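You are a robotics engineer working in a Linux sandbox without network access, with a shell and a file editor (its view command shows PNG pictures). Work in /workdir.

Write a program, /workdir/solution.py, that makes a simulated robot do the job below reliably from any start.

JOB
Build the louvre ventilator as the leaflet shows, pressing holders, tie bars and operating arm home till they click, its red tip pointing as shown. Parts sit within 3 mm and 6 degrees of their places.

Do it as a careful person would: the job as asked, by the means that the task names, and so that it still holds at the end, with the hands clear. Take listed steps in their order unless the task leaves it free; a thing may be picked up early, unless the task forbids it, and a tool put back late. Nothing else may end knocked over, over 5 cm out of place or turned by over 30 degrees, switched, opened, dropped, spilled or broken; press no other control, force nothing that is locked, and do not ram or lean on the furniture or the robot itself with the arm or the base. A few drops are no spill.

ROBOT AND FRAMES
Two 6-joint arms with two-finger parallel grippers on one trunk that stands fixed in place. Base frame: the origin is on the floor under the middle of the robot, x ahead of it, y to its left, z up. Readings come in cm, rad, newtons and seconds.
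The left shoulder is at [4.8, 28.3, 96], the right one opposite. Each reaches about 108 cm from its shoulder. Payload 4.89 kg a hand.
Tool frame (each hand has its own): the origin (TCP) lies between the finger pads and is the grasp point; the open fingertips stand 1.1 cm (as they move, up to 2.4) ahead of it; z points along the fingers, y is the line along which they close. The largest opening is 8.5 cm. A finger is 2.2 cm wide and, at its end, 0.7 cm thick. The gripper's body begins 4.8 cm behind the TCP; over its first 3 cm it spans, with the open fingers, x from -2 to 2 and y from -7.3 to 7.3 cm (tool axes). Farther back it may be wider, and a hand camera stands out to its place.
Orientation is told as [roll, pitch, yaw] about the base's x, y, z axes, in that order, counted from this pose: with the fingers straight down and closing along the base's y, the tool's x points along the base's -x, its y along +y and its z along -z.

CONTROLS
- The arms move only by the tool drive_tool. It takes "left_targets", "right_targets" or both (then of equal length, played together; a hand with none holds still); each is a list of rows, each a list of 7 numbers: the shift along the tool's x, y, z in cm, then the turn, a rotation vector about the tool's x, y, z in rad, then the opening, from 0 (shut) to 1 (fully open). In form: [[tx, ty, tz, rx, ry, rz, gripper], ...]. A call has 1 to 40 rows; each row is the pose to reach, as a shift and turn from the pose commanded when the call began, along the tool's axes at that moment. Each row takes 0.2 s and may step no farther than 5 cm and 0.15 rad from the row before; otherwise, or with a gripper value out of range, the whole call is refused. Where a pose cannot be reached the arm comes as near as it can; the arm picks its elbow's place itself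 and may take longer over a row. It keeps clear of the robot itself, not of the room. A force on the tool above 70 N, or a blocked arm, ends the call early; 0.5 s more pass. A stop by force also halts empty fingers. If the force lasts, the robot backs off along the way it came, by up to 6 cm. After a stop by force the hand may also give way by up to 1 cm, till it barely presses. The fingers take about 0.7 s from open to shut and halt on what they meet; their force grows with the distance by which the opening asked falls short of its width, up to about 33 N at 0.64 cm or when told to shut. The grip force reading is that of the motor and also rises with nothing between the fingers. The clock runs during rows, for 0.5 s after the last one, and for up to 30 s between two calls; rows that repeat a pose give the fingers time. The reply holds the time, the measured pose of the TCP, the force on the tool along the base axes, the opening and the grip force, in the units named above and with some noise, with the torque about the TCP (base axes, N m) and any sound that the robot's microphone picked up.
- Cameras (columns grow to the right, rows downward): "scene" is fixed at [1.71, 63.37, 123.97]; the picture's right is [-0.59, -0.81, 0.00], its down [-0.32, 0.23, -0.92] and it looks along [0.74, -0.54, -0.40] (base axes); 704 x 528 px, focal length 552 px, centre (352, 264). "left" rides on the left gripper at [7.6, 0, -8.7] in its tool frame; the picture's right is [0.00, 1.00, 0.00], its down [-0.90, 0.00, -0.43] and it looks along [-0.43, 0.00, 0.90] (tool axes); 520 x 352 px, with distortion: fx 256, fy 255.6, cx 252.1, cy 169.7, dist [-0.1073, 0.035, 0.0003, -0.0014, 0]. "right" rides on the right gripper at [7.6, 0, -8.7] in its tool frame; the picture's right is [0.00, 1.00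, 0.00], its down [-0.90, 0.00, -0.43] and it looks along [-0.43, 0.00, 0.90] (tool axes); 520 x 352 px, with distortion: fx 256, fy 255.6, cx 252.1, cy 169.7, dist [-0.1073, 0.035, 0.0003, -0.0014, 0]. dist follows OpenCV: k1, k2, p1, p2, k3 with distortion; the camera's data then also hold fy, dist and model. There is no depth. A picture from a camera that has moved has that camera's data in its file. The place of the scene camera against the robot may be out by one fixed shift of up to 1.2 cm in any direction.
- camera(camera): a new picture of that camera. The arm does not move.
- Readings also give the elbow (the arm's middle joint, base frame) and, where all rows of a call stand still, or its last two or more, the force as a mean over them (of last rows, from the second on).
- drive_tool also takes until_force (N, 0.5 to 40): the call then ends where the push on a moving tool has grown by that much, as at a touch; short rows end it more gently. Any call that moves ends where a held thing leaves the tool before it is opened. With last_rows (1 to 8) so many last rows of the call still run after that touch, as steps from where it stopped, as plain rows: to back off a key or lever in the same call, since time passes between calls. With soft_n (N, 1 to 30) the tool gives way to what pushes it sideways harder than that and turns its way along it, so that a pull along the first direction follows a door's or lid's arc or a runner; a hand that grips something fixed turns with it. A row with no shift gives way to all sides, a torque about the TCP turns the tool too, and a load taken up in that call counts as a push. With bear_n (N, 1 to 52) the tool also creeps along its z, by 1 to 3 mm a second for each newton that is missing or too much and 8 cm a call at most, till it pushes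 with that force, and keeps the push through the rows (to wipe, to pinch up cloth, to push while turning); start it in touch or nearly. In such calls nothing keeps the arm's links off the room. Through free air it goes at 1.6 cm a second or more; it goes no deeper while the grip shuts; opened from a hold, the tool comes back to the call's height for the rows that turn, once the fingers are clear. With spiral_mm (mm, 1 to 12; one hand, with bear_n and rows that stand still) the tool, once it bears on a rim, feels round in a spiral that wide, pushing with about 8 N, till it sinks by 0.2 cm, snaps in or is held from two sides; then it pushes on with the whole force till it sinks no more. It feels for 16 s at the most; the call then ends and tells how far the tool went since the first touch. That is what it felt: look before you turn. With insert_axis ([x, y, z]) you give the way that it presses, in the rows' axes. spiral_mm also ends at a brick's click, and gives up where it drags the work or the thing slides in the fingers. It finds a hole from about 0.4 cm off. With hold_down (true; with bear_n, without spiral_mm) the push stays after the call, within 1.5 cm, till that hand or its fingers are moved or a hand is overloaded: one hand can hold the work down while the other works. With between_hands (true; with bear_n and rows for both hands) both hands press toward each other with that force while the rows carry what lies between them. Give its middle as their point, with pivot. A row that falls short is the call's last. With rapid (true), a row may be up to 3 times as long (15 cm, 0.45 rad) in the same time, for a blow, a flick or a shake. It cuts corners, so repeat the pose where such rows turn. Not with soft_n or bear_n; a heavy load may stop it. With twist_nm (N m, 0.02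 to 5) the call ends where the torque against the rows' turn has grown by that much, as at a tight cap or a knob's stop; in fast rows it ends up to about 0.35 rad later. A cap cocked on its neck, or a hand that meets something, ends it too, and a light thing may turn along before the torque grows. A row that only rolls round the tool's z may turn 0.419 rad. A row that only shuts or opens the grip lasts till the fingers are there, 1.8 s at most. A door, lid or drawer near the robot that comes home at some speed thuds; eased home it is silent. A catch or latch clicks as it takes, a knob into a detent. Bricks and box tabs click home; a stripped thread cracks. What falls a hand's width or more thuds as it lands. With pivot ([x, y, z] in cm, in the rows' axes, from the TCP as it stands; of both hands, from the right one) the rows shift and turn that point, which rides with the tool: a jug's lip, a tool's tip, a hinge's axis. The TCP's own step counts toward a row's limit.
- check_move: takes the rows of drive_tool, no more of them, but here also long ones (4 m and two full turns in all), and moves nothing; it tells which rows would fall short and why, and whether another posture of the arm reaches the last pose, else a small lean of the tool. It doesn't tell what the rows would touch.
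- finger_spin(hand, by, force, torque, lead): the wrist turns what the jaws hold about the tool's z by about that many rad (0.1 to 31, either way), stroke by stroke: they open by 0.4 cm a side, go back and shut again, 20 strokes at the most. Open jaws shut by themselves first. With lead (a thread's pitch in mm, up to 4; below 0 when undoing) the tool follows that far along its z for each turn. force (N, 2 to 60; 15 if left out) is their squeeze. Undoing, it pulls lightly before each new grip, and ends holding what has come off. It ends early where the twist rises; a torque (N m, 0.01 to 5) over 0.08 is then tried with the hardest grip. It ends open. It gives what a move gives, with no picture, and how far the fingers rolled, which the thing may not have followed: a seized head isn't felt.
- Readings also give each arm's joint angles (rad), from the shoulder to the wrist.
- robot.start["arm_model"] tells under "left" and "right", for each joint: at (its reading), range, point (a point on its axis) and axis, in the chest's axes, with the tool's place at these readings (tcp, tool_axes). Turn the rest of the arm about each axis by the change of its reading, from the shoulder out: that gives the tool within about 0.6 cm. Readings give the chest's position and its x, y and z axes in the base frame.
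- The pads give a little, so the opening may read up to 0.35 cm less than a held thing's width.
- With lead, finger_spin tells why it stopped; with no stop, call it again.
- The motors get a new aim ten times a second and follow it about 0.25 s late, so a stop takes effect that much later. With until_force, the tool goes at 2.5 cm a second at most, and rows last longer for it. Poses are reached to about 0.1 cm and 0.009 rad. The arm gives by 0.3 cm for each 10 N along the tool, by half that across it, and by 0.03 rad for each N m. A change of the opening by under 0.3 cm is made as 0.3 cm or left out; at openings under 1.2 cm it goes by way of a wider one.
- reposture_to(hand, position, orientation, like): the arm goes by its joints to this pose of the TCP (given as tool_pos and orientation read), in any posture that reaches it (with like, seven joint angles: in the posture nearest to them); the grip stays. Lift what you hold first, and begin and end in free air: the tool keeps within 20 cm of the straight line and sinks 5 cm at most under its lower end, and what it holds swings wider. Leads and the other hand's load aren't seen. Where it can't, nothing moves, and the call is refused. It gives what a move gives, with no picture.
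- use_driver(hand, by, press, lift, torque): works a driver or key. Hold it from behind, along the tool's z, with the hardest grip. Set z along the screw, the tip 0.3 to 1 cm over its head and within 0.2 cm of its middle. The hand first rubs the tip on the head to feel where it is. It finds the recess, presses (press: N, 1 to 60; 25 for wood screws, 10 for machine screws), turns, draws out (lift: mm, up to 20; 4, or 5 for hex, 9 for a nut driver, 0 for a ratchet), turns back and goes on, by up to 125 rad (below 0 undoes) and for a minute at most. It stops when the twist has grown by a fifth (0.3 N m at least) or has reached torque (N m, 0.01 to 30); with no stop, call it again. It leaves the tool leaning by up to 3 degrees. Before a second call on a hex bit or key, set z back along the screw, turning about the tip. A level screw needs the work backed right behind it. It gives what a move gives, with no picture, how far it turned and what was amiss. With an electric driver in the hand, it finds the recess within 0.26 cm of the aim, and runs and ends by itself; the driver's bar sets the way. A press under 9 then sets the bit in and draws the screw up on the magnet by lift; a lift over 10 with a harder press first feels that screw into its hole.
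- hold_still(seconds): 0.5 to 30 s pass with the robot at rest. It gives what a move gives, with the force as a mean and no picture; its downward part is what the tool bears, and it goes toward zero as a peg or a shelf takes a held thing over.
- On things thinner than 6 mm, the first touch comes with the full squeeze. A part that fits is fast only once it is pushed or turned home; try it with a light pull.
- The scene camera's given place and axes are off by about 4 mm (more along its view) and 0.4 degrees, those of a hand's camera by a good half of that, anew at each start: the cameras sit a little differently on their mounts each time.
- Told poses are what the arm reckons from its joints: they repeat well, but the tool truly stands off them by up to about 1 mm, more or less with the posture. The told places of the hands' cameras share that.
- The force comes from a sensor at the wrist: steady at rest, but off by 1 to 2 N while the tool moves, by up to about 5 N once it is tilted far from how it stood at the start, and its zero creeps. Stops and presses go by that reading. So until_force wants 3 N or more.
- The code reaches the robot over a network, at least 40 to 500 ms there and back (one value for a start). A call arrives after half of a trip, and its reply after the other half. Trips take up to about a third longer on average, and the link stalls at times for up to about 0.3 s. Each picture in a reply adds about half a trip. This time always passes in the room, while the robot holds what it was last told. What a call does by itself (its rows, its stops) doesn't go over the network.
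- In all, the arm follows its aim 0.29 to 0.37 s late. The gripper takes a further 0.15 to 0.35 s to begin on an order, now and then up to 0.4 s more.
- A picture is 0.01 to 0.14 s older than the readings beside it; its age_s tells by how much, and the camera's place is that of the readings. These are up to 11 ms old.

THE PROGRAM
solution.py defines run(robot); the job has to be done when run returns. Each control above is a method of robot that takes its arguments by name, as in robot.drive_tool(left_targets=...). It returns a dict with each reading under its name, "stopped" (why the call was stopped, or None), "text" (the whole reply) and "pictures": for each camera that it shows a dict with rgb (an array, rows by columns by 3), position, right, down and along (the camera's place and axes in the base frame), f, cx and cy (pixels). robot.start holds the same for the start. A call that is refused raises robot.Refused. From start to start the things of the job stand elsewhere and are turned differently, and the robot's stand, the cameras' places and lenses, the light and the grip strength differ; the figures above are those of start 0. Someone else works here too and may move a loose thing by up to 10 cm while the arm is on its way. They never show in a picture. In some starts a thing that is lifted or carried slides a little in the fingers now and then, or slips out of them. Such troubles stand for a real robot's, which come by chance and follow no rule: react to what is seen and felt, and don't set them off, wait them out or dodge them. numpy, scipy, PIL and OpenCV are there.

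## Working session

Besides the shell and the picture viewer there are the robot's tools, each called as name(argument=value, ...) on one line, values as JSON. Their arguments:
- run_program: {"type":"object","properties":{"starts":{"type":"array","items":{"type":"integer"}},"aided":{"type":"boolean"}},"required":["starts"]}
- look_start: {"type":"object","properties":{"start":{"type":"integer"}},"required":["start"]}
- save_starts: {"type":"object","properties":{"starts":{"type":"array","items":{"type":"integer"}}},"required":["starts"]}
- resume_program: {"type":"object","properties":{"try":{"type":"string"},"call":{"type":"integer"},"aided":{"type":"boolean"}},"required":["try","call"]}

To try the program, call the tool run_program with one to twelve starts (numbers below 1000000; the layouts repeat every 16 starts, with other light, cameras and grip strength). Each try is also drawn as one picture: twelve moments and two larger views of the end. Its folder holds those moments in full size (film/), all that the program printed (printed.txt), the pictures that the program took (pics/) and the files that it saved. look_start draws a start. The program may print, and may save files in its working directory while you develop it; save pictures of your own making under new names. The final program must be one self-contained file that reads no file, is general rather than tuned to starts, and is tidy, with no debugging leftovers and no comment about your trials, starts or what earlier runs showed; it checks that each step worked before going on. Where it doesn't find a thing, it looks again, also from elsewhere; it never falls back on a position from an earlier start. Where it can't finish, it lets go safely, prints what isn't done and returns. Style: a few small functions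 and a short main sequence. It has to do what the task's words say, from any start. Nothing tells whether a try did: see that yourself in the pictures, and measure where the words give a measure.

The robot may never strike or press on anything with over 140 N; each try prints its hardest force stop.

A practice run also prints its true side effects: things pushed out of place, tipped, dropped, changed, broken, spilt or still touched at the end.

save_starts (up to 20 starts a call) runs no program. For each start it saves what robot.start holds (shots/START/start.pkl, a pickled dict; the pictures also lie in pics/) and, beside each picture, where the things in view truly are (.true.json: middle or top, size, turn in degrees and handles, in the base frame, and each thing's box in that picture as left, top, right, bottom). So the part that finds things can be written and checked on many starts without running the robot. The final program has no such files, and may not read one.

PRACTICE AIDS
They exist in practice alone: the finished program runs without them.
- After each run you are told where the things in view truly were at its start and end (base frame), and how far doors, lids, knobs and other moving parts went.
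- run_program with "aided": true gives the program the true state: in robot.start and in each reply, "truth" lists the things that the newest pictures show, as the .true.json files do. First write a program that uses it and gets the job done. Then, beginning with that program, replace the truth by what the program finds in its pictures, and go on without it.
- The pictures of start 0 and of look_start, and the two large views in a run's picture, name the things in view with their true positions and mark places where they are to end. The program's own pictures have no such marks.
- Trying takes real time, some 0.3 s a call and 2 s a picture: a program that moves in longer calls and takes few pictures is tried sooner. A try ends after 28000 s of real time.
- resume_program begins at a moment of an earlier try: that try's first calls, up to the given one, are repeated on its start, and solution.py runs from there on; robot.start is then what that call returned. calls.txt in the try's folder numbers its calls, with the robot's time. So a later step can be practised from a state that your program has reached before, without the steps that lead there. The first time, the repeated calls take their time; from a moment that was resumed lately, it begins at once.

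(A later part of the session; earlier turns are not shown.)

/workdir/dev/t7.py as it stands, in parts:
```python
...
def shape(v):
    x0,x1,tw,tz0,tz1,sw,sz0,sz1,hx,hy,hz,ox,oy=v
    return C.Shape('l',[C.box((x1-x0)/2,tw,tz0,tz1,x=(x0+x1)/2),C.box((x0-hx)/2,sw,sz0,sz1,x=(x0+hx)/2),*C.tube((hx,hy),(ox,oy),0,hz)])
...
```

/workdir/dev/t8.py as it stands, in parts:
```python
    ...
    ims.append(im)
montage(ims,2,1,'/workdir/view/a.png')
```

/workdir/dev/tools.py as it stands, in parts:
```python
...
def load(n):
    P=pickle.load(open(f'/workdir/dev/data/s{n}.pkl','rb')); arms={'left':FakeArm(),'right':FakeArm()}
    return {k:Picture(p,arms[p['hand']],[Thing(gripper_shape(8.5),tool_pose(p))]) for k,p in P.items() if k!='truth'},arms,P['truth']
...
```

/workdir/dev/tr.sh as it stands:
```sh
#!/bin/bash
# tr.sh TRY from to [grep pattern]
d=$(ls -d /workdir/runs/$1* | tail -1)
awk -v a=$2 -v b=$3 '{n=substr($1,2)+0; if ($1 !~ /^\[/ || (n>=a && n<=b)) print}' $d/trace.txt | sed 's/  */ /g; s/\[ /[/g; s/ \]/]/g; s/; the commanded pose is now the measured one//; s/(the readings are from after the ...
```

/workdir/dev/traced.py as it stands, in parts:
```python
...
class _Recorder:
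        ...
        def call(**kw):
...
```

```bash
cd /workdir && for n in 18 19 20 31; do echo == $n; dev/tr.sh 026_start$n 0 2000 "!! fill|nudge|press_home|locate|FILLED (slat 5|far|near|oper)" 130 | grep -v "^\[[0-9][0-9]\] locate"; done; cat dev/moves.py; for n in 18 19 20; do python3 dev/moves.py 026_start$n 0.5 | tail -8; done
```

```text
== 18
[382] nudge 0.5s
[568] FILLED slat 5 [77.22 -13.29 76.63 0. 0.06 -0.11] t 1066
[584] !! fill Moved the tie bar is not between the fingers
[591] locate tie bar True [72.66 -38.29 74. 0. 0. 3.38] 0.5s
[629] FILLED far tie bar [88.29 0.02 84.48 -0.05 -0. 90.11] t 1194
[669] FILLED near tie bar [65.69 0.1 84.47 0.1 -0. 90.01] t 1272
[704] press_home 0.0s
[707] FILLED operating arm [71.96 -17.86 77.81 0.01 -0.52 0.83] t 1346
== 19
[51] nudge 0.3s
[550] FILLED slat 5 [77.57 -18.41 76.6 0. -0.07 0.12] t 1242
[597] FILLED far tie bar [89.06 -5.04 84.43 -0.17 -0. 90.49] t 1355
[615] nudge 0.4s
[625] nudge 0.4s
[638] !! fill Moved the tie bar is not between the fingers
[645] locate tie bar True [83.25 -53.59 74. 0. 0. 8.68] 0.5s
[682] FILLED near tie bar [66.42 -5.11 84.47 -0.07 -0. 90.35] t 1563
[714] press_home 0.0s
[717] FILLED operating arm [72.78 -23.03 77.74 -0. -0.47 -0.44] t 1642
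== 20
[341] nudge 0.5s
[564] FILLED slat 5 [76.96 -18.29 76.59 -0. -0.08 -0.25] t 1056
[582] !! fill Moved the tie bar is not between the fingers
[589] locate tie bar True [88.01 -52.72 74. 0. 0. 170.62] 0.6s
[604] !! fill Moved the tie bar has slipped out of the fingers
[610] locate tie bar True [80.96 -42.95 74. 0. 0. 10.] 0.6s
[630] nudge 0.3s
[641] nudge 0.3s
[744] press_home 0.2s
[812] press_home 0.3s
[879] press_home 0.3s
[879] !! fill Trouble the far tie bar is not home
[964] !! fill Trouble the tie bar does not go in
[980] !! nudge Trouble no way to grip the holder
[980] !! fill Trouble no way to grip the holder
[987] !! nudge Trouble no way to grip the holder
[987] !! fill Trouble no way to grip the holder
== 31
[54] nudge 0.3s
[458] nudge 0.3s
[589] FILLED slat 5 [82.66 -3.2 76.61 -0. -0.07 -0.1] t 1105
[631] FILLED far tie bar [93.88 10.14 84.45 0.16 -0. 89.79] t 1191
[638] !! fill Moved the holder is not where it was
[645] locate frame True [82.64 10.17 74. 0. 0. -0.07] 2.5s
[652] !! fill Moved the holder is not where it was
[659] locate frame True [82.64 10.18 74. 0. 0. -0.09] 2.4s
[679] nudge 0.5s
[691] nudge 0.4s
[709] nudge 0.4s
[726] nudge 0.4s
[801] FILLED near tie bar [71.37 10.14 84.5 -0.01 0. 89.83] t 1540
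[835] press_home 0.0s
[838] FILLED operating arm [77.7 -7.78 77.66 -0. -0.38 -0.51] t 1609
"""moves.py TRY [min]: true moves of things that are not near a hand's grip (aided tries)"""
import pickle,sys,glob,numpy as np,re
f=glob.glob(f'/workdir/runs/{sys.argv[1]}')[-1]; least=float((sys.argv+[0.15])[2])
s,rec=pickle.load(open(f+'/record.pkl','rb'))
m=re.search(r"^_RESUME = \('.*', (\d+)\)",open(f+'/solution.py').read(),re.M); off=int(m.group(1)) if m else 0
known=[]
for k,(n,kw,r) in enumerate(rec):
    if not r.get('truth') or n!='drive_tool': continue
    h='left' if 'left_targets' in kw else 'right'
    grips=[np.array(r[a+'_tool_pos']) for a in ('left','right') if r[a+'_gripper_width']<1.8 and r[a+'_gripper_width']>.2]
    for t in r['truth']:
        c=np.array(t['centre'])
        if c[2]>81.5 and 'bar' not in t['name'] or any(np.linalg.norm((g-c)[:2])<1.2 for g in grips): continue
        near=[e for e in known if e[0]==t['name'] and np.linalg.norm(e[1]-c)<1.5]
        if not near: known.append([t['name'],c,t['tilt']]); continue
        e=near[0]
        if np.linalg.norm(e[1]-c)>least or abs(e[2]-t['tilt'])>=2:
            print(k+1+off,t['name'][-6:],e[1].tolist(),e[2],'->',t['centre'],t['tilt'],'|',h[0],np.round(r[h+'_tool_pos'],1).tolist(),round(r[h+'_gripper_width'],1),'snap' if 'snap' in r['text'] else '')
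            e[1],e[2]=c,t['tilt']
583 ie bar [72.4, -38.9, 74.5] 0 -> [72.7, -37.7, 74.5] 0 | r [73.9, -37.4, 77.5] 0.0 
584 ie bar [72.7, -37.7, 74.5] 0 -> [72.8, -38.4, 74.5] 0 | r [74.0, -37.4, 77.6] 2.1 
615 ie bar [88.3, 0.0, 87.1] 1 -> [88.3, 0.1, 86.5] 0 | r [88.3, -3.9, 88.7] 1.4 
616 ie bar [88.3, 0.1, 86.5] 0 -> [88.2, 0.0, 85.9] 0 | r [88.2, -3.9, 88.2] 1.4 
618 ie bar [88.2, 0.0, 85.9] 0 -> [88.3, 0.0, 85.3] 1 | r [88.3, -3.9, 87.6] 1.4 
574 ie bar [89.0, -5.1, 87.2] 1 -> [88.9, -5.0, 86.5] 0 | r [89.0, -8.8, 88.7] 1.4 
577 ie bar [88.9, -5.0, 86.5] 0 -> [89.1, -5.0, 86.0] 1 | r [89.1, -8.8, 88.3] 1.4 
581 ie bar [89.1, -5.0, 86.0] 1 -> [89.1, -5.1, 87.1] 0 | r [89.1, -8.9, 89.3] 1.4 
582 ie bar [89.1, -5.1, 87.1] 0 -> [89.1, -5.0, 86.4] 1 | r [89.2, -8.8, 88.7] 1.4 
584 ie bar [89.1, -5.0, 86.4] 1 -> [89.1, -5.1, 85.9] 0 | r [89.1, -8.9, 88.1] 1.4 
586 ie bar [89.1, -5.1, 85.9] 0 -> [89.1, -5.0, 85.4] 0 | r [89.2, -8.8, 87.6] 1.4 
591 ie bar [89.1, -5.0, 85.4] 0 -> [89.0, -5.0, 84.9] 0 | r [89.1, -8.9, 87.2] 1.4 snap
948 ie bar [88.2, -5.1, 87.1] 0 -> [88.2, -5.0, 86.4] 1 | r [88.3, -8.8, 88.8] 1.4 
950 ie bar [88.2, -5.0, 86.4] 1 -> [88.2, -5.1, 85.9] 0 | r [88.2, -8.9, 88.3] 1.4 
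954 ie bar [88.2, -5.1, 85.9] 0 -> [88.2, -5.0, 87.1] 0 | r [88.2, -8.8, 89.4] 1.4 
955 ie bar [88.2, -5.0, 87.1] 0 -> [88.2, -4.9, 86.5] 0 | r [88.2, -8.7, 88.8] 1.4 
957 ie bar [88.2, -4.9, 86.5] 0 -> [88.2, -4.9, 85.9] 0 | r [88.2, -8.7, 88.3] 1.4 
958 ie bar [83.8, -5.1, 89.5] 0 -> [83.7, -5.0, 89.0] 1 | r [83.7, -8.8, 91.4] 1.4 
961 ie bar [88.2, -4.9, 85.9] 0 -> [88.4, -5.1, 87.1] 0 | r [88.3, -8.9, 89.5] 1.4 
962 ie bar [88.4, -5.1, 87.1] 0 -> [88.4, -5.1, 86.4] 0 | r [88.3, -8.9, 88.8] 1.4 
```

```bash
cd /workdir && cat > dev/barser.py <<'E'
import pickle,sys,glob,numpy as np
f=glob.glob(f'/workdir/runs/{sys.argv[1]}')[-1]
s,rec=pickle.load(open(f+'/record.pkl','rb'))
last=None
for k in range(int(sys.argv[2]),int(sys.argv[3])+1):
    n,kw,r=rec[k-1]
    b=[(t['name'][-3:],t['centre'],t.get('turn',t.get('yaw')),t['tilt']) for t in r.get('truth') or [] if 'bar' in t['name'] or 'arm' in t['name']]
    print(k,n[:5],r['t'],np.round(r['right_tool_pos'],1).tolist(),r['right_gripper_width'],b if b!=last else '',[l for l in r['text'].splitlines() if l.startswith(('heard','stopped'))] or ''); last=b
E
python3 dev/barser.py 026_start18 576 585; python3 dev/barser.py 026_start19 632 639; python3 dev/barser.py 026_start20 574 604
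```

```text
576 drive 1085.3 [73.8, -37.5, 89.6] 8.51 [('bar', [77.6, -37.7, 74.5], -2.0, 0)] 
632 drive 1446.6 [87.8, -49.4, 89.5] 8.46 [('bar', [89.0, -5.0, 84.9], 90.0, 0)] 
574 drive 1085.3 [77.4, -50.5, 89.7] 8.53 [('bar', [81.2, -51.2, 74.5], -10.0, 0)] Traceback (most recent call last):
  File "/workdir/dev/barser.py", line 8, in <module>
    print(k,n[:5],r['t'],np.round(r['right_tool_pos'],1).tolist(),r['right_gripper_width'],b if b!=last else '',[l for l in r['text'].splitlines() if l.startswith(('heard','stopped'))] or ''); last=b
                  ~^^^^^
KeyError: 't'
Traceback (most recent call last):
  File "/workdir/dev/barser.py", line 8, in <module>
    print(k,n[:5],r['t'],np.round(r['right_tool_pos'],1).tolist(),r['right_gripper_width'],b if b!=last else '',[l for l in r['text'].splitlines() if l.startswith(('heard','stopped'))] or ''); last=b
                  ~^^^^^
KeyError: 't'
Traceback (most recent call last):
  File "/workdir/dev/barser.py", line 8, in <module>
    print(k,n[:5],r['t'],np.round(r['right_tool_pos'],1).tolist(),r['right_gripper_width'],b if b!=last else '',[l for l in r['text'].splitlines() if l.startswith(('heard','stopped'))] or ''); last=b
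                  ~^^^^^
KeyError: 't'
```

```bash
cd /workdir && sed -i "s/r\['t'\],np.round(r\['right_tool_pos'\],1).tolist(),r\['right_gripper_width'\]/r.get('t',''),np.round(r.get('right_tool_pos',0),1).tolist(),r.get('right_gripper_width','')/" dev/barser.py; python3 dev/barser.py 026_start18 576 585; python3 dev/barser.py 026_start20 574 604; dev/tr.sh 026_start19 632 645 "fit|drive r" 140
```

```text
576 drive 1085.3 [73.8, -37.5, 89.6] 8.51 [('bar', [77.6, -37.7, 74.5], -2.0, 0)] 
577 camer  0   
578 drive 1087.9 [73.7, -37.5, 89.6] 2.53  
579 drive 1093.9 [73.7, -37.5, 77.6] 2.53 [('bar', [72.4, -38.9, 74.5], -3.0, 0)] 
580 drive 1095.3 [73.7, -37.6, 77.5] 2.56  
581 drive 1096.6 [73.7, -37.6, 77.5] 2.64  
582 drive 1098.0 [73.7, -37.6, 77.5] 2.72  
583 drive 1099.9 [73.9, -37.4, 77.5] 0.0 [('bar', [72.7, -37.7, 74.5], 0.0, 0)] 
584 drive 1102.5 [74.0, -37.4, 77.6] 2.07 [('bar', [72.8, -38.4, 74.5], 3.0, 0)] 
585 drive 1104.8 [74.0, -37.4, 87.8] 2.07 [('bar', [72.7, -38.3, 74.5], 3.0, 0)] 
574 drive 1085.3 [77.4, -50.5, 89.7] 8.53 [('bar', [81.2, -51.2, 74.5], -10.0, 0)] 
575 camer  0   
576 drive 1087.3 [77.4, -50.4, 89.7] 2.6  
577 drive 1093.3 [77.4, -50.4, 77.6] 2.6 [('bar', [87.9, -53.5, 74.5], -10.0, 0)] 
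578 drive 1094.7 [77.4, -50.6, 77.5] 2.73  
579 drive 1096.0 [77.4, -50.7, 77.5] 2.8  
580 drive 1097.4 [77.5, -50.4, 77.5] 2.75  
581 drive 1099.1 [77.6, -50.3, 77.6] 0.0 [('bar', [88.1, -52.7, 74.5], -11.0, 0)] 
582 drive 1102.0 [77.6, -50.3, 77.7] 2.08 [('bar', [88.1, -52.9, 74.5], -9.0, 0)] 
583 drive 1104.3 [77.7, -50.2, 87.7] 2.08 [('bar', [88.0, -52.7, 74.5], -9.0, 0)] 
584 drive 1108.9 [79.5, -49.0, 101.1] 8.53  
585 camer  0   
586 drive 1112.2 [78.4, -51.1, 101.2] 8.53  
587 camer  0   
588 drive 1116.4 [80.5, -53.9, 101.1] 8.53  
589 camer  0   
590 drive 1120.8 [83.6, -23.3, 98.7] 8.53  
591 drive 1123.5 [85.2, -7.2, 97.4] 8.53  
592 camer  0   
593 drive 1126.9 [84.3, -7.1, 97.5] 8.53  
594 camer  0   
595 drive 1131.1 [84.3, -6.3, 97.5] 8.53  
596 camer  0   
597 drive 1137.2 [83.5, -42.9, 89.5] 8.53  
598 camer  0   
599 drive 1139.2 [83.4, -42.9, 89.5] 2.55  
600 drive 1145.2 [83.4, -42.9, 77.4] 2.55  
601 drive 1146.6 [83.4, -42.9, 76.8] 2.55  
602 drive 1148.5 [83.4, -42.9, 76.8] 1.4  
603 drive 1151.1 [83.4, -42.9, 89.8] 1.4  
604 drive 1152.8 [78.0, -35.5, 90.2] 0.0  ['heard: thud', 'stopped in row 6 (right hand): the held thing left the tool; the commanded pose is now the measured one']
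[632] drive r [87.75 -49.45 89.52 -0. 0. 8.82] miss [-0.06 -0.07 0.1] F [0.4 0.1 0.4] [-0.03 0.08 -0.02] w 8.46 
[633] fit tie bar p1/1 n108 s0.77 w0.75 [91.06 -48.79 74. 0. 0. 9.21] d [-0.05 0.07 0. 0. 0. 0.17] 
[634] drive r [87.83 -49.29 89.53 0. 0. 9.4] miss [0.07 0.03 0.01] F [0.1 0. -0.3] [-0.01 0.02 -0.02] w 2.57 
[635] drive r [87.79 -49.31 77.08 0. 0. 9.4] miss [0.03 0.01 -0.01] F [0.5 -0.7 0.8] [0.07 0.06 -0.02] w 2.57 
[636] drive r [87.77 -49.33 76.57 0. 0. 8.88] miss [0.01 -0.01 -0.02] F [0.1 -0.2 0.8] [0.01 0.02 0.] w 2.57 
[637] drive r [87.78 -49.33 76.57 0. 0. 8.88] miss [0.01 0. 0.] F [-0.1 -0.3 0.6] [0.01 -0.02 0.] w 0.00 
[638] drive r [87.77 -49.33 76.57 0. 0. 8.88] miss [-0.01 0. 0.] F [0.2 -0.2 0.6] [0.01 0.03 -0.01] w 2.07 
[639] drive r [87.7 -49.3 89.93 0. 0. 8.88] miss [-0.07 0.03 0.] F [0.2 -0.5 0.5] [0.04 0.03 -0.04] w 2.07 
[640] drive r [89.29 -46.59 101.13 1.83 1.84 -51.22] miss [-0.02 -0.01 0.01] F [-0.4 -0.7 0.6] [0.05 -0.08 -0.03] w 8.50 
[642] drive r [88.24 -48.74 101.11 0.41 2.4 -0.29] miss [-0. 0.05 -0.01] F [0.4 0. 0.5] [-0.02 0.07 -0.02] w 8.50 
[644] drive r [90.27 -51.53 101.11 -2.6 0.72 74.6] miss [-0.04 -0.03 -0.01] F [-0.1 -0.1 0.4] [0. 0. -0.03] w 8.50 
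[645] fit tie bar p3/3 n381 s0.73 w0.72 [83.25 -53.59 74. 0. 0. 8.68] d [0.19 0.05 0. 0. 0. 0.29] 
[645] fit tie bar p3/3 n353 s0.59 w0.53 [76.62 -54.6 74. 0. 0. 8.65] d [-1.19 -0.27 0. 0. 0. 0.25] 
[645] fit tie bar p3/3 n405 s0.56 w0.51 [89.87 -52.58 74. 0. 0. 8.73] d [0.86 0.01 0. 0. 0. 0.34] 
[645] fit tie bar p3/3 n390 s0.40 w0.29 [89.39 -52.65 74. 0. 0. 8.69] d [2.13 0.28 0. 0. 0. 0.29] 
[645] fit tie bar p3/3 n346 s0.59 w0.53 [76.62 -54.6 74. 0. 0. 8.66] d [0.91 0.08 0. 0. 0. 0.27] 
[645] fit tie bar p3/3 n284 s0.51 w0.46 [69.98 -55.62 74. 0. 0. 8.65] d [0.92 0.12 0. 0. 0. 0.26] 
```

```bash
cd /workdir && python3 - <<'E'
import pickle
s,rec=pickle.load(open('runs/026_start18/record.pkl','rb'))
name,kw,r=rec[579-1]
print({k:(len(v) if isinstance(v,list) else v) for k,v in kw.items()}, r['stopped']); print('\n'.join(l for l in r['text'].splitlines() if not l.startswith('left') and 'chest' not in l and 'joint' not in l and 'elbow' not in l))
E
dev/tr.sh 026_start20 604 700 "drive r|tie bar|TEXT|line_up|push_down" 140 | awk 'NR<12 || NR>34' | sed 's/drive r//' | head -75
```

```text
{'right_targets': 6, 'until_force': 9} None
t: 1093.9
right_tool_pos: [73.71, -37.53, 77.57]
right_orientation: [-0.004, -0.419, -0.043]
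right_force: [0.8, 1.1, 4.8]
right_mean force: [0.93, 1.12, 4.49]
right_moment: [-0.17, 0.22, -0.06]
right_gripper_width: 2.53
right_finger_force: 0.1
[604] TEXT heard: thud
[604] !! drive Moved the tie bar has slipped out of the fingers
[604] !! fill Moved the tie bar has slipped out of the fingers
[605]  [79.93 -32.05 101.13 1.9 1.67 -51.28] miss [0. 0.02 0.01] F [0. 0.8 -0.2] [-0.11 0.01 -0.02] w 8.53 
[607]  [78.91 -34.26 101.14 0.13 2.52 -0.29] miss [0.05 0.02 0.02] F [0.7 0.7 -0.1] [-0.09 0.1 -0.01] w 8.53 
[609]  [80.91 -37.02 101.13 -2.29 0.75 74.48] miss [-0.02 -0.03 0.01] F [-0.7 0.4 -0.3] [-0.08 -0.08 -0.02] w 8.53 
[610] fit tie bar p3/3 n416 s0.87 w0.84 [80.96 -42.95 74. 0. 0. 10.] d [-0.07 0.02 0. 0. 0. -0.49] 
[610] fit tie bar p3/3 n346 s0.76 w0.70 [74.36 -44.12 74. 0. 0. 9.98] d [2.08 0.26 0. 0. 0. -0.51] 
[610] fit tie bar p3/3 n367 s0.74 w0.68 [74.36 -44.12 74. 0. 0. 9.99] d [-0.37 -0.09 0. 0. 0. -0.5] 
[610] fit tie bar p3/3 n408 s0.67 w0.62 [87.56 -41.79 74. 0. 0. 9.98] d [0.93 0.13 0. 0. 0. -0.51] 
[610] fit tie bar p3/3 n416 s0.66 w0.59 [87.56 -41.79 74. 0. 0. 9.98] d [-0.82 -0.22 0. 0. 0. -0.51] 
[664]  [88.29 -8.83 88.15 24.29 -0.16 89.9] miss [0.04 -0. -0.02] F [-0.8 -0.5 0.4] [-0.05 -0.12 -0.05] w 1.40 
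[665]  [88.22 -8.84 87.86 24.41 0.23 89.61] miss [-0.03 -0.01 -0.06] F [-0.4 0.1 0.1] [-0.13 -0.08 -0.05] w 1.40 
[666]  [88.27 -8.79 87.69 23.78 -0.09 89.78] miss [0.02 0.04 0.02] F [-1.1 -0.6 -0.1] [0.01 -0.16 -0.07] w 1.40 
[667]  [88.29 -8.81 87.37 24.24 -0.16 89.9] miss [0.03 0.01 0.03] F [-1.1 -0.1 -0.2] [-0.06 -0.15 -0.07] w 1.40 
[668]  [88.3 -8.86 87.22 24.24 -0.16 90.01] miss [0.04 -0.04 0.2] F [-0.9 -0.5 4.3] [-0.03 -0.05 -0.03] w 1.40 
[669]  [88.27 -8.86 87.22 24.29 -0.37 89.67] miss [0. -0.02 0.35] F [0.2 0.3 8.8] [-0.12 -0.15 0.08] w 1.40 
[670]  [88.29 -8.85 87.22 24.29 -0.32 89.78] miss [0.03 -0.01 0.35] F [-0.7 0. 15.8] [0.06 -0.17 -0.01] w 1.40 
[671]  [88.31 -8.85 87.22 24.29 -0.21 89.78] miss [0.05 -0.02 0.35] F [-1.6 -0.2 21.1] [0.08 -0.05 0.03] w 1.40 
[672]  [88.27 -8.86 87.19 24.41 -0.44 89.9] miss [0. -0.03 0.32] F [-0.6 -0.5 27.] [0.11 -0.08 0.] w 1.40 
[673]  [88.26 -8.84 87.05 24.12 -0.2 89.78] miss [0. -0. 0.21] F [-1.6 -2.6 31.3] [0.15 -0.08 0.] w 1.40 
[674]  [88.18 -8.79 87.1 24.01 0.36 89.38] miss [-0.08 0.05 -1.57] F [2.1 -0.9 5.] [0.23 -0.19 -0.08] w 1.40 
[674] push_down 0.0s
[675]  [88.18 -8.81 87.09 24.01 0.25 89.38] miss [0. -0.02 -0.01] F [-0.6 -0.6 1.] [-0.01 -0.09 -0.05] w 2.08 
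[676]  [88.11 -8.67 89.98 23.5 0.42 89.38] miss [-0.07 0.14 -0.2] F [-0.8 -0.5 0.1] [0.02 -0.11 -0.06] w 2.08 
[677]  [88.11 -8.67 89.97 23.5 0.42 89.38] miss [0. 0. -0.01] F [-1.1 0. 0.3] [-0.04 -0.14 -0.07] w 8.53 
[679] fit tie bar p2/2 n226 s0.74 w0.69 [88.21 -4.92 84.43 -0. 0. 89.68] d [-0.01 0.02 -0.07 -0. 0. -0.01] 
[680]  [88.24 -1.59 90.01 24.29 -0.23 89.73] miss [0.01 -0.03 0.04] F [-1.1 -0.6 0.3] [0.04 -0.16 -0.08] w 1.32 
[681]  [88.22 -1.59 88.58 24.29 -0.23 89.73] miss [-0.01 -0.03 -0.01] F [-0.5 -0.3 1.] [-0.05 -0.08 -0.03] w 1.32 
[682]  [88.22 -1.59 88.59 24.29 -0.23 89.73] miss [0. 0. 0.01] F [-0.4 -0.6 0.9] [-0.02 -0.07 -0.03] w 0.00 
[683]  [88.21 -1.54 88.23 24.01 0.18 89.5] miss [-0.01 0.03 -0.01] F [-0.2 0. 0.9] [-0.07 -0.05 -0.01] w 0.00 
[684]  [88.25 -1.54 88.06 24.01 0.07 89.5] miss [0.03 0.01 0.18] F [-1. 0.4 4.2] [-0.11 -0.13 -0.05] w 0.00 
[685]  [88.22 -1.55 88.05 24.12 -0.41 90.24] miss [-0.01 0. 0.34] F [-1.2 -0.2 9.8] [-0.03 -0.07 -0.05] w 0.00 
[686]  [88.23 -1.56 88.04 24.41 -0.32 90.18] miss [0.01 -0. 0.34] F [-0.2 -0.2 16.2] [-0.09 -0.04 -0.03] w 0.00 
[687]  [88.25 -1.56 88.04 24.29 -0.42 89.67] miss [0.02 -0. 0.35] F [-1.1 0. 20.9] [-0.12 -0.05 -0.04] w 0.00 
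[688]  [88.28 -1.56 88.03 24.29 -0.05 89.61] miss [0.05 -0. 0.34] F [-2. -0.5 25.1] [-0.05 -0.11 -0.08] w 0.00 
[689]  [88.26 -1.57 88.03 24.41 -0.23 89.73] miss [0.02 -0.01 0.35] F [-1. -0.3 31.9] [-0.1 -0.12 -0.07] w 0.00 
[690]  [88.25 -1.57 88.02 24.41 -0.42 89.67] miss [0.01 -0.01 0.34] F [-1.1 -0.6 37.] [-0.1 -0.04 -0.04] w 0.00 
[691]  [88.27 -1.55 88.02 24.18 -0.2 90.18] miss [0.04 0.01 0.35] F [-2.9 -1. 43.1] [-0.06 -0.07 -0.08] w 0.00 
[692]  [88.27 -1.56 88.01 24.18 -0.26 89.78] miss [0.03 -0. 0.34] F [-2.9 -1.2 47.9] [-0.03 -0.02 0.] w 0.00 
[693]  [88.25 -1.57 88.01 24.41 -0.55 89.9] miss [0.01 -0.01 0.35] F [-1.4 0.6 54.3] [0.02 -0.03 -0.01] w 0.00 
[694]  [88.18 -1.54 88.01 23.73 0.37 89.27] miss [-0.07 0.03 -2.86] F [2.4 0.4 7.8] [-0.03 -0.18 -0.04] w 0.00 
[694] push_down 0.0s
[695]  [88.07 -1.54 89.71 23.62 0.81 89.09] miss [-0.11 0. -0.46] F [-0.6 -0.6 1.] [-0.01 -0.11 -0.04] w 0.00 
[696]  [88.18 -8.25 89.71 24.12 0.05 90.13] miss [-0.01 0.01 0.] F [-0.5 -0.5 0.6] [0.01 -0.07 -0.04] w 1.27 
[697]  [88.19 -8.25 88.58 24.12 -0.16 89.61] miss [0. 0.01 -0.01] F [-0.5 -0.1 0.9] [-0.07 -0.06 -0.03] w 1.27 
[698]  [88.19 -8.24 88.59 24.12 -0.16 89.61] miss [0. 0.01 0.01] F [-1. -0.6 0.9] [-0.01 -0.12 -0.05] w 0.00 
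[699]  [88.29 -8.27 88.28 24.12 -0.16 89.61] miss [0.1 -0.02 0.04] F [-1. -0.3 0.8] [-0.04 -0.14 -0.06] w 0.00 
[700]  [88.18 -8.25 88.04 24.12 -0.16 89.61] miss [-0.04 0.01 0.11] F [-0.1 0.1 3.1] [-0.02 -0.06 -0.01] w 0.00 
```

View /workdir/runs/026_start20/film.png

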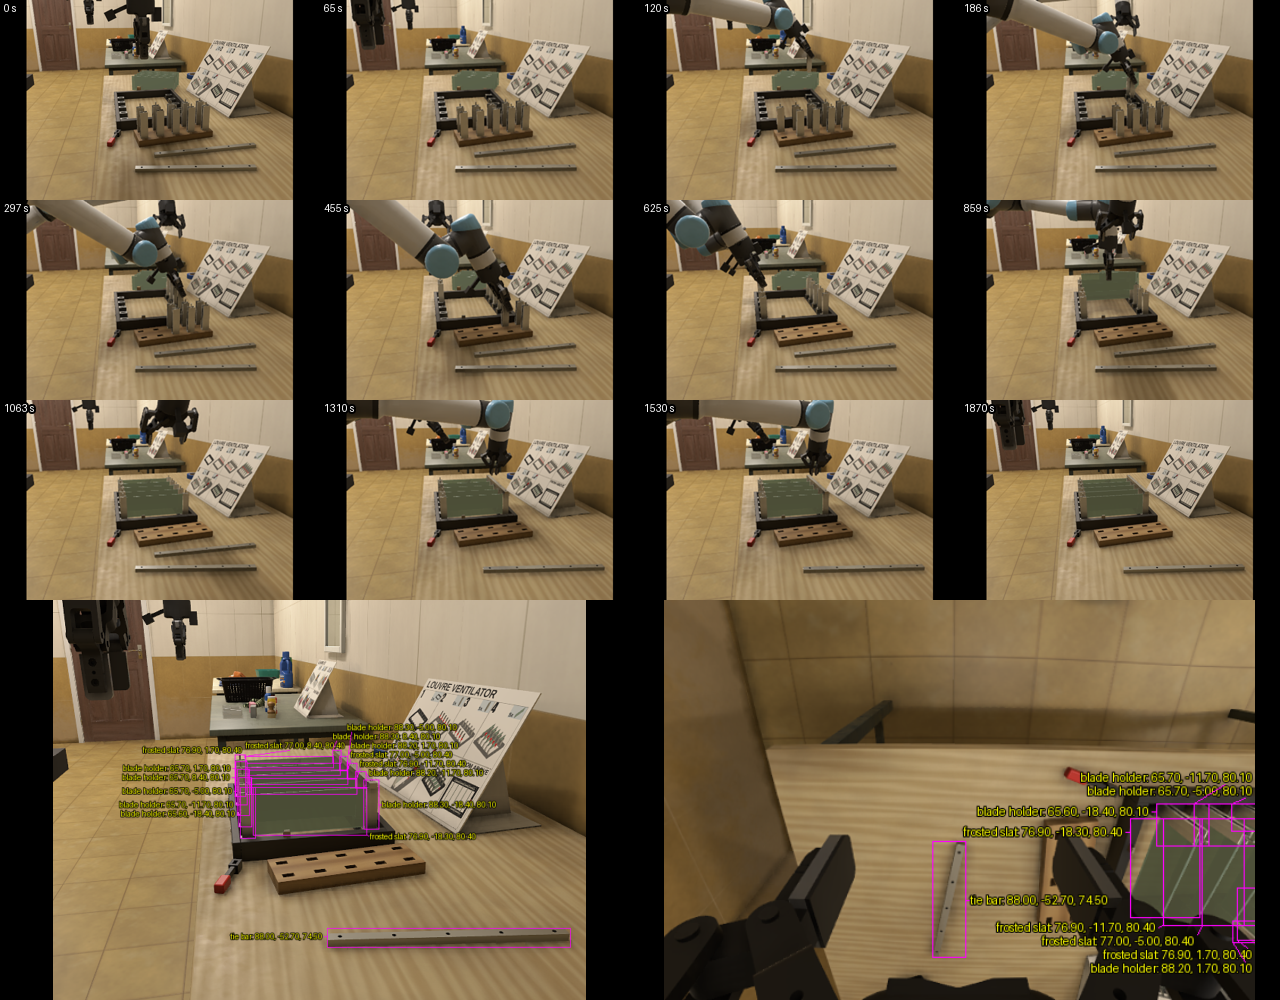

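```bash
cd /workdir && dev/tr.sh 026_start20 597 664 "fit tie bar|TEXT|choose|take" 150 | tail -12; ls runs/026_start20/pics | awk -F_ '$1>=597 && $1<=680' | grep png | tr '\n' ' '; cat dev/grab.py | head -30
```

```text
[610] fit tie bar p3/3 n346 s0.76 w0.70 [74.36 -44.12 74. 0. 0. 9.98] d [2.08 0.26 0. 0. 0. -0.51] 
[610] fit tie bar p3/3 n367 s0.74 w0.68 [74.36 -44.12 74. 0. 0. 9.99] d [-0.37 -0.09 0. 0. 0. -0.5] 
[610] fit tie bar p3/3 n408 s0.67 w0.62 [87.56 -41.79 74. 0. 0. 9.98] d [0.93 0.13 0. 0. 0. -0.51] 
[610] fit tie bar p3/3 n416 s0.66 w0.59 [87.56 -41.79 74. 0. 0. 9.98] d [-0.82 -0.22 0. 0. 0. -0.51] 
[610] fit tie bar p3/3 n359 s0.28 w0.28 [77.56 -24.31 74. 0. 0. -0.15] d [-0.67 0.82 0. 0. 0. -0.15] 
[617] choose ('left', array([88.35, 8.41, 74.6 , -0.32, -0.25, -0.26]), 'hold', array([0. , 0. , 8.9, 0. , -28. , 0.]), 0.0) 0.0s
[630] choose ('left', array([88.33, 1.73, 74.6 , -0.12, -0.39, -0.26]), 'hold', array([0. , 0. , 8.9, 0. , -28. , 0.]), 0.0) 0.0s
[648] choose ('right', array([80.96, -42.95, 74. , 0. , 0. , 10.]), 'hold', array([-3.9 , 0. , 2.82, 0. , -24. , 0.]), 0.0) 0.2s
[650] fit tie bar p1/1 n88 s0.91 w0.92 [80.99 -42.93 74. 0. 0. 9.96] d [0.03 0.02 0. 0. 0. -0.04] 
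[655] take 0.1s
[661] fit tie bar p2/2 n205 s0.84 w0.82 [83.84 -4.96 89.05 -0.16 -0.1 89.28] d [0.02 -0.03 0.02 -0.15 0. -0.06] 
[661] fit tie bar p2/2 n205 s0.84 w0.82 [83.84 -4.97 89.05 -0.16 -0.1 89.28] d [0.02 -0.04 0.02 -0.16 0. -0.06] 
616_left.png 617_right.png 622_right.png 624_right.png 626_right.png 629_right.png 639_right.png 641_right.png 643_right.png 647_right.png 649_right.png 651_right.png 653_right.png 661_right.png 663_right.png 665_right.png 668_right.png 670_right.png 673_right.png 676_left.png """collects frozen copies of the fits of a try: grab(name, shapes) -> list of dict(call, thing, pictures, scene, members, fit pose)"""
from replay import *
import copy
def grab(name,shapes,own=True):
    out=[]
    def hook(m,fit,thing,pictures,scene,members):
        if thing.shape.name in shapes and len(pictures)<=4:
            fz=lambda t:(t.shape.name,t.pose.copy())
            out.append(dict(run=name,call=m._STATE['n'],thing=fz(thing),pose=fit.pose,support=fit.support,axes=fit.start,free=fit.free,spread=fit.spread,
                held=thing.base is not None and not hasattr(thing.base,'shape'),members=[fz(t) for t in members],
                scene=[fz(t) for t in scene if t is not thing and t not in members],truth=m._STATE['truth'],
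                pics=[dict(rgb=p.rgb.astype(np.uint8),pose=p.pose,focal=p.focal,centre=p.centre,lens=p.lens,grippers=[(g.pose,round(2*g.shape.low[0,1],1)) for g in p.grippers]) for p in pictures]))
    replay(name,hook,own); return out
def thaw(C,d):
    S={s.name:s for s in (C.FRAME,C.HOLDER,C.SLAT,C.BAR,C.LEVER,C.BLOCK,C.RACK)}
    class A: mount=np.eye(4)
    pics=[C.Picture(dict(rgb=p['rgb'],f=p['focal'][0],fy=p['focal'][1],cx=p['centre'][0],cy=p['centre'][1],dist=p['lens'],position=p['pose'][:3,3],right=p['pose'][:3,0],down=p['pose'][:3,1],along=p['pose'][:3,2]),A,[C.Thing(C.gripper_shape(w),T) for T,w in p['grippers']]) for p in d['pics']]
    mk=lambda t:C.Thing(S[t[0]],t[1])
    thing=mk(d['thing']); members=[C.Thing(S[n],T,thing) for n,T in d['members']]
    return thing,pics,[mk(t) for t in d['scene']],members
if __name__=='__main__':
    pickle.dump(grab(sys.argv[1],('holder','slat','tie bar','operating arm')),open(f'/workdir/dev/data/fits{sys.argv[1]}.pkl','wb'))
```

```bash
cd /workdir && ls runs/026_start20/pics | wc -l; ls runs/026_start20/pics | tail -4; sed -n 1,40p dev/replay.py
```

```text
388
993_right.json
993_right.png
994_left.json
994_left.png
"""replay.py TRY: runs the try's own solution.py (or traced.py) against its recorded replies"""
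import pickle,glob,sys,os,re,cv2,numpy as np,importlib.util
class Done(BaseException): pass
class Replay:
    replay=True
    class Refused(Exception): pass
    def __init__(s,folder,stop=None):
        s.start,s.rec=pickle.load(open(folder+'/record.pkl','rb')); s.k=0; s.stop=stop
        s.files=[f for f in sorted(glob.glob(folder+'/pics/*.png'),key=lambda f:int(os.path.basename(f).split('_')[0])) if not os.path.basename(f).startswith('000')]
        n=sum(r[0]=='camera' for r in s.rec); s.files=s.files[len(s.files)-n:]; s.p=0
    def __getattr__(s,name):
        def call(**kw):
            if s.k>=len(s.rec) or s.k==s.stop: raise Done
            n,k,r=s.rec[s.k]; s.k+=1
            if n!=name: print('DESYNC',s.k,n,name); raise Done
            r=dict(r)
            if name=='camera':
                r['pictures']={c:dict(v,rgb=cv2.imread(s.files[s.p])[...,::-1].copy()) for c,v in r['pictures'].items()}; s.p+=1
            return r
        return call
def folder(name): return glob.glob(f'/workdir/runs/{name}*')[-1]
def module(path):
    spec=importlib.util.spec_from_file_location('sol',path); m=importlib.util.module_from_spec(spec); spec.loader.exec_module(m); return m
def replay(name,hook=None,own=True,stop=None,prepare=None):
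    f=folder(name); m=module(f+'/solution.py' if own else '/workdir/dev/traced.py')
    if not own: m._RESUME=module(f+'/solution.py')._RESUME
    if hook: m._HOOKS.append(lambda *a: hook(m,*a))
    if prepare: prepare(m)
    os.chdir('/tmp')
    try: m.run(Replay(f,None if stop is None else stop-(m._RESUME[1] if getattr(m,"_RESUME",0) else 0)))
    except Done: pass
    return m
def draw(pic,things,scene=(),scale=2,around=None,half=(110,80)):
    rgb=pic.rgb*(170/np.percentile(pic.rgb,92))
    im=cv2.resize(np.clip(rgb,0,255).astype(np.uint8),None,fx=scale,fy=scale,interpolation=cv2.INTER_CUBIC)
    for t in things:
        X=t.outline; v=pic.shows(X,{*things,*scene})
        for a in pic.project(X[v]): cv2.circle(im,tuple(np.round((a+.5)*scale-.5).astype(int).tolist()),1,(0,255,0),-1)
    if around is not None:
        c=np.clip(pic.project(np.array([around]))[0],half,(520-half[0],352-half[1])).astype(int)
```

```bash
cd /workdir && cat > dev/pics.py <<'E'
"""pics.py TRY call[,call…] [scale] [x0,y0,x1,y1]: the program's pictures of those calls, side by side -> view/a.png"""
import pickle,glob,sys,os,cv2,numpy as np
from show import montage
f=glob.glob(f'/workdir/runs/{sys.argv[1]}')[-1]
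s,rec=pickle.load(open(f+'/record.pkl','rb'))
files=[x for x in sorted(glob.glob(f+'/pics/*.png'),key=lambda x:int(os.path.basename(x).split('_')[0])) if not os.path.basename(x).startswith('000')]
calls=[k+1 for k,r in enumerate(rec) if r[0]=='camera']; files=dict(zip(calls,files[len(files)-len(calls):]))
sc=float((sys.argv+[1])[3]); ims=[]
for c in map(int,sys.argv[2].split(',')):
    im=cv2.imread(files[c])[::-1,::-1]
    if len(sys.argv)>4: x0,y0,x1,y1=map(int,sys.argv[4].split(',')); im=im[y0:y1,x0:x1]
    im=cv2.resize(np.clip(im*(190/np.percentile(im,95)),0,255).astype(np.uint8),None,fx=sc,fy=sc,interpolation=cv2.INTER_CUBIC); cv2.putText(im,str(c),(3,14),0,.5,(0,255,255)); ims.append(im)
n=max(1,1400//ims[0].shape[1]); ims+=[0*ims[0]]*(-len(ims)%n if len(ims)>n else 0)
cv2.imwrite('/workdir/view/a.png',np.vstack([np.hstack(ims[i:i+n]) for i in range(0,len(ims),n)]))
E
cd dev; python3 pics.py 026_start20 598,650,575 2 160,0,360,352
```

```text
(no output)
```

View /workdir/view/a.png

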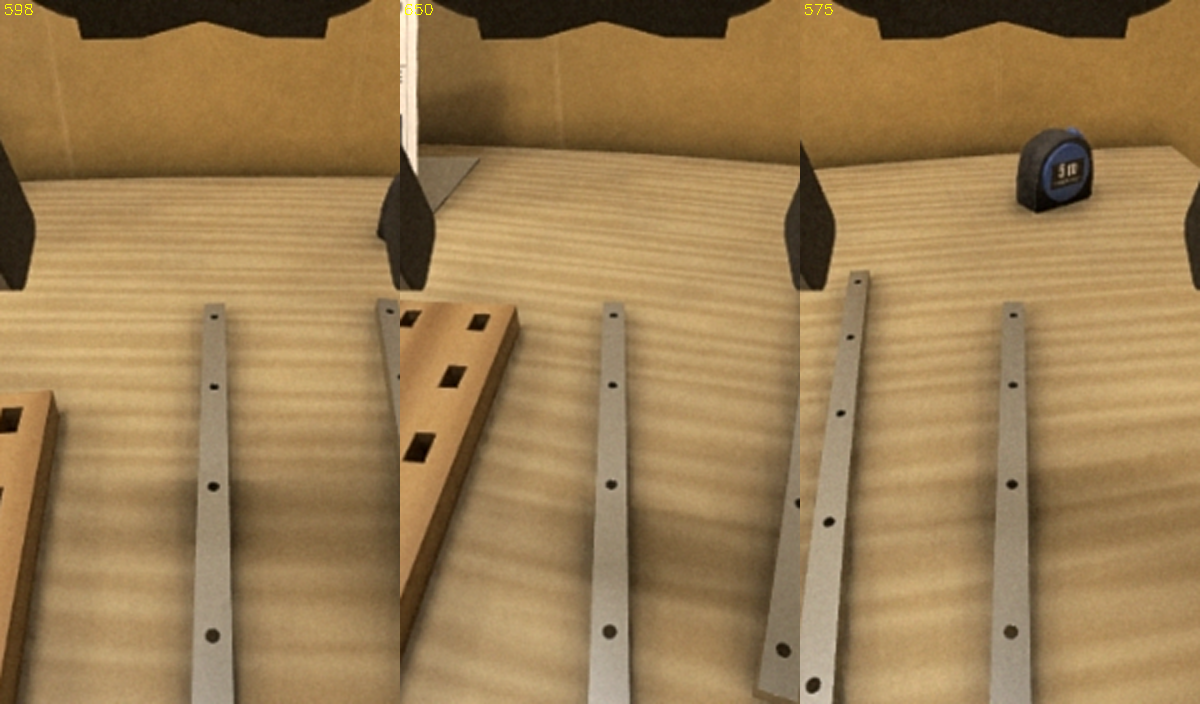

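```bash
cd /workdir && python3 - <<'E'
import pickle,collections
s,rec=pickle.load(open('runs/026_start20/record.pkl','rb'))
seen=collections.Counter()
for k,(n,kw,r) in enumerate(rec):
    T=r.get('truth') or []
    bars=[t for t in T if 'bar' in t['name'] or 'arm' in t['name']]
    seen[(n,len(T),len(bars))]+=1
    if len(bars)>1 and seen[(n,len(T),len(bars))]<3: print(k+1,n,bars)
print(seen)
print(rec[649][2].get('truth')[-1])
E
```

```text
Counter({('drive_tool', 16, 1): 798, ('camera', 16, 1): 191})
{'name': 'tie bar', 'centre': [88.0, -52.7, 74.5], 'size': [30.0, 1.4, 1.0], 'yaw': -9.0, 'tilt': 0, 'foot_top_z': [74.0, 75.0]}
```

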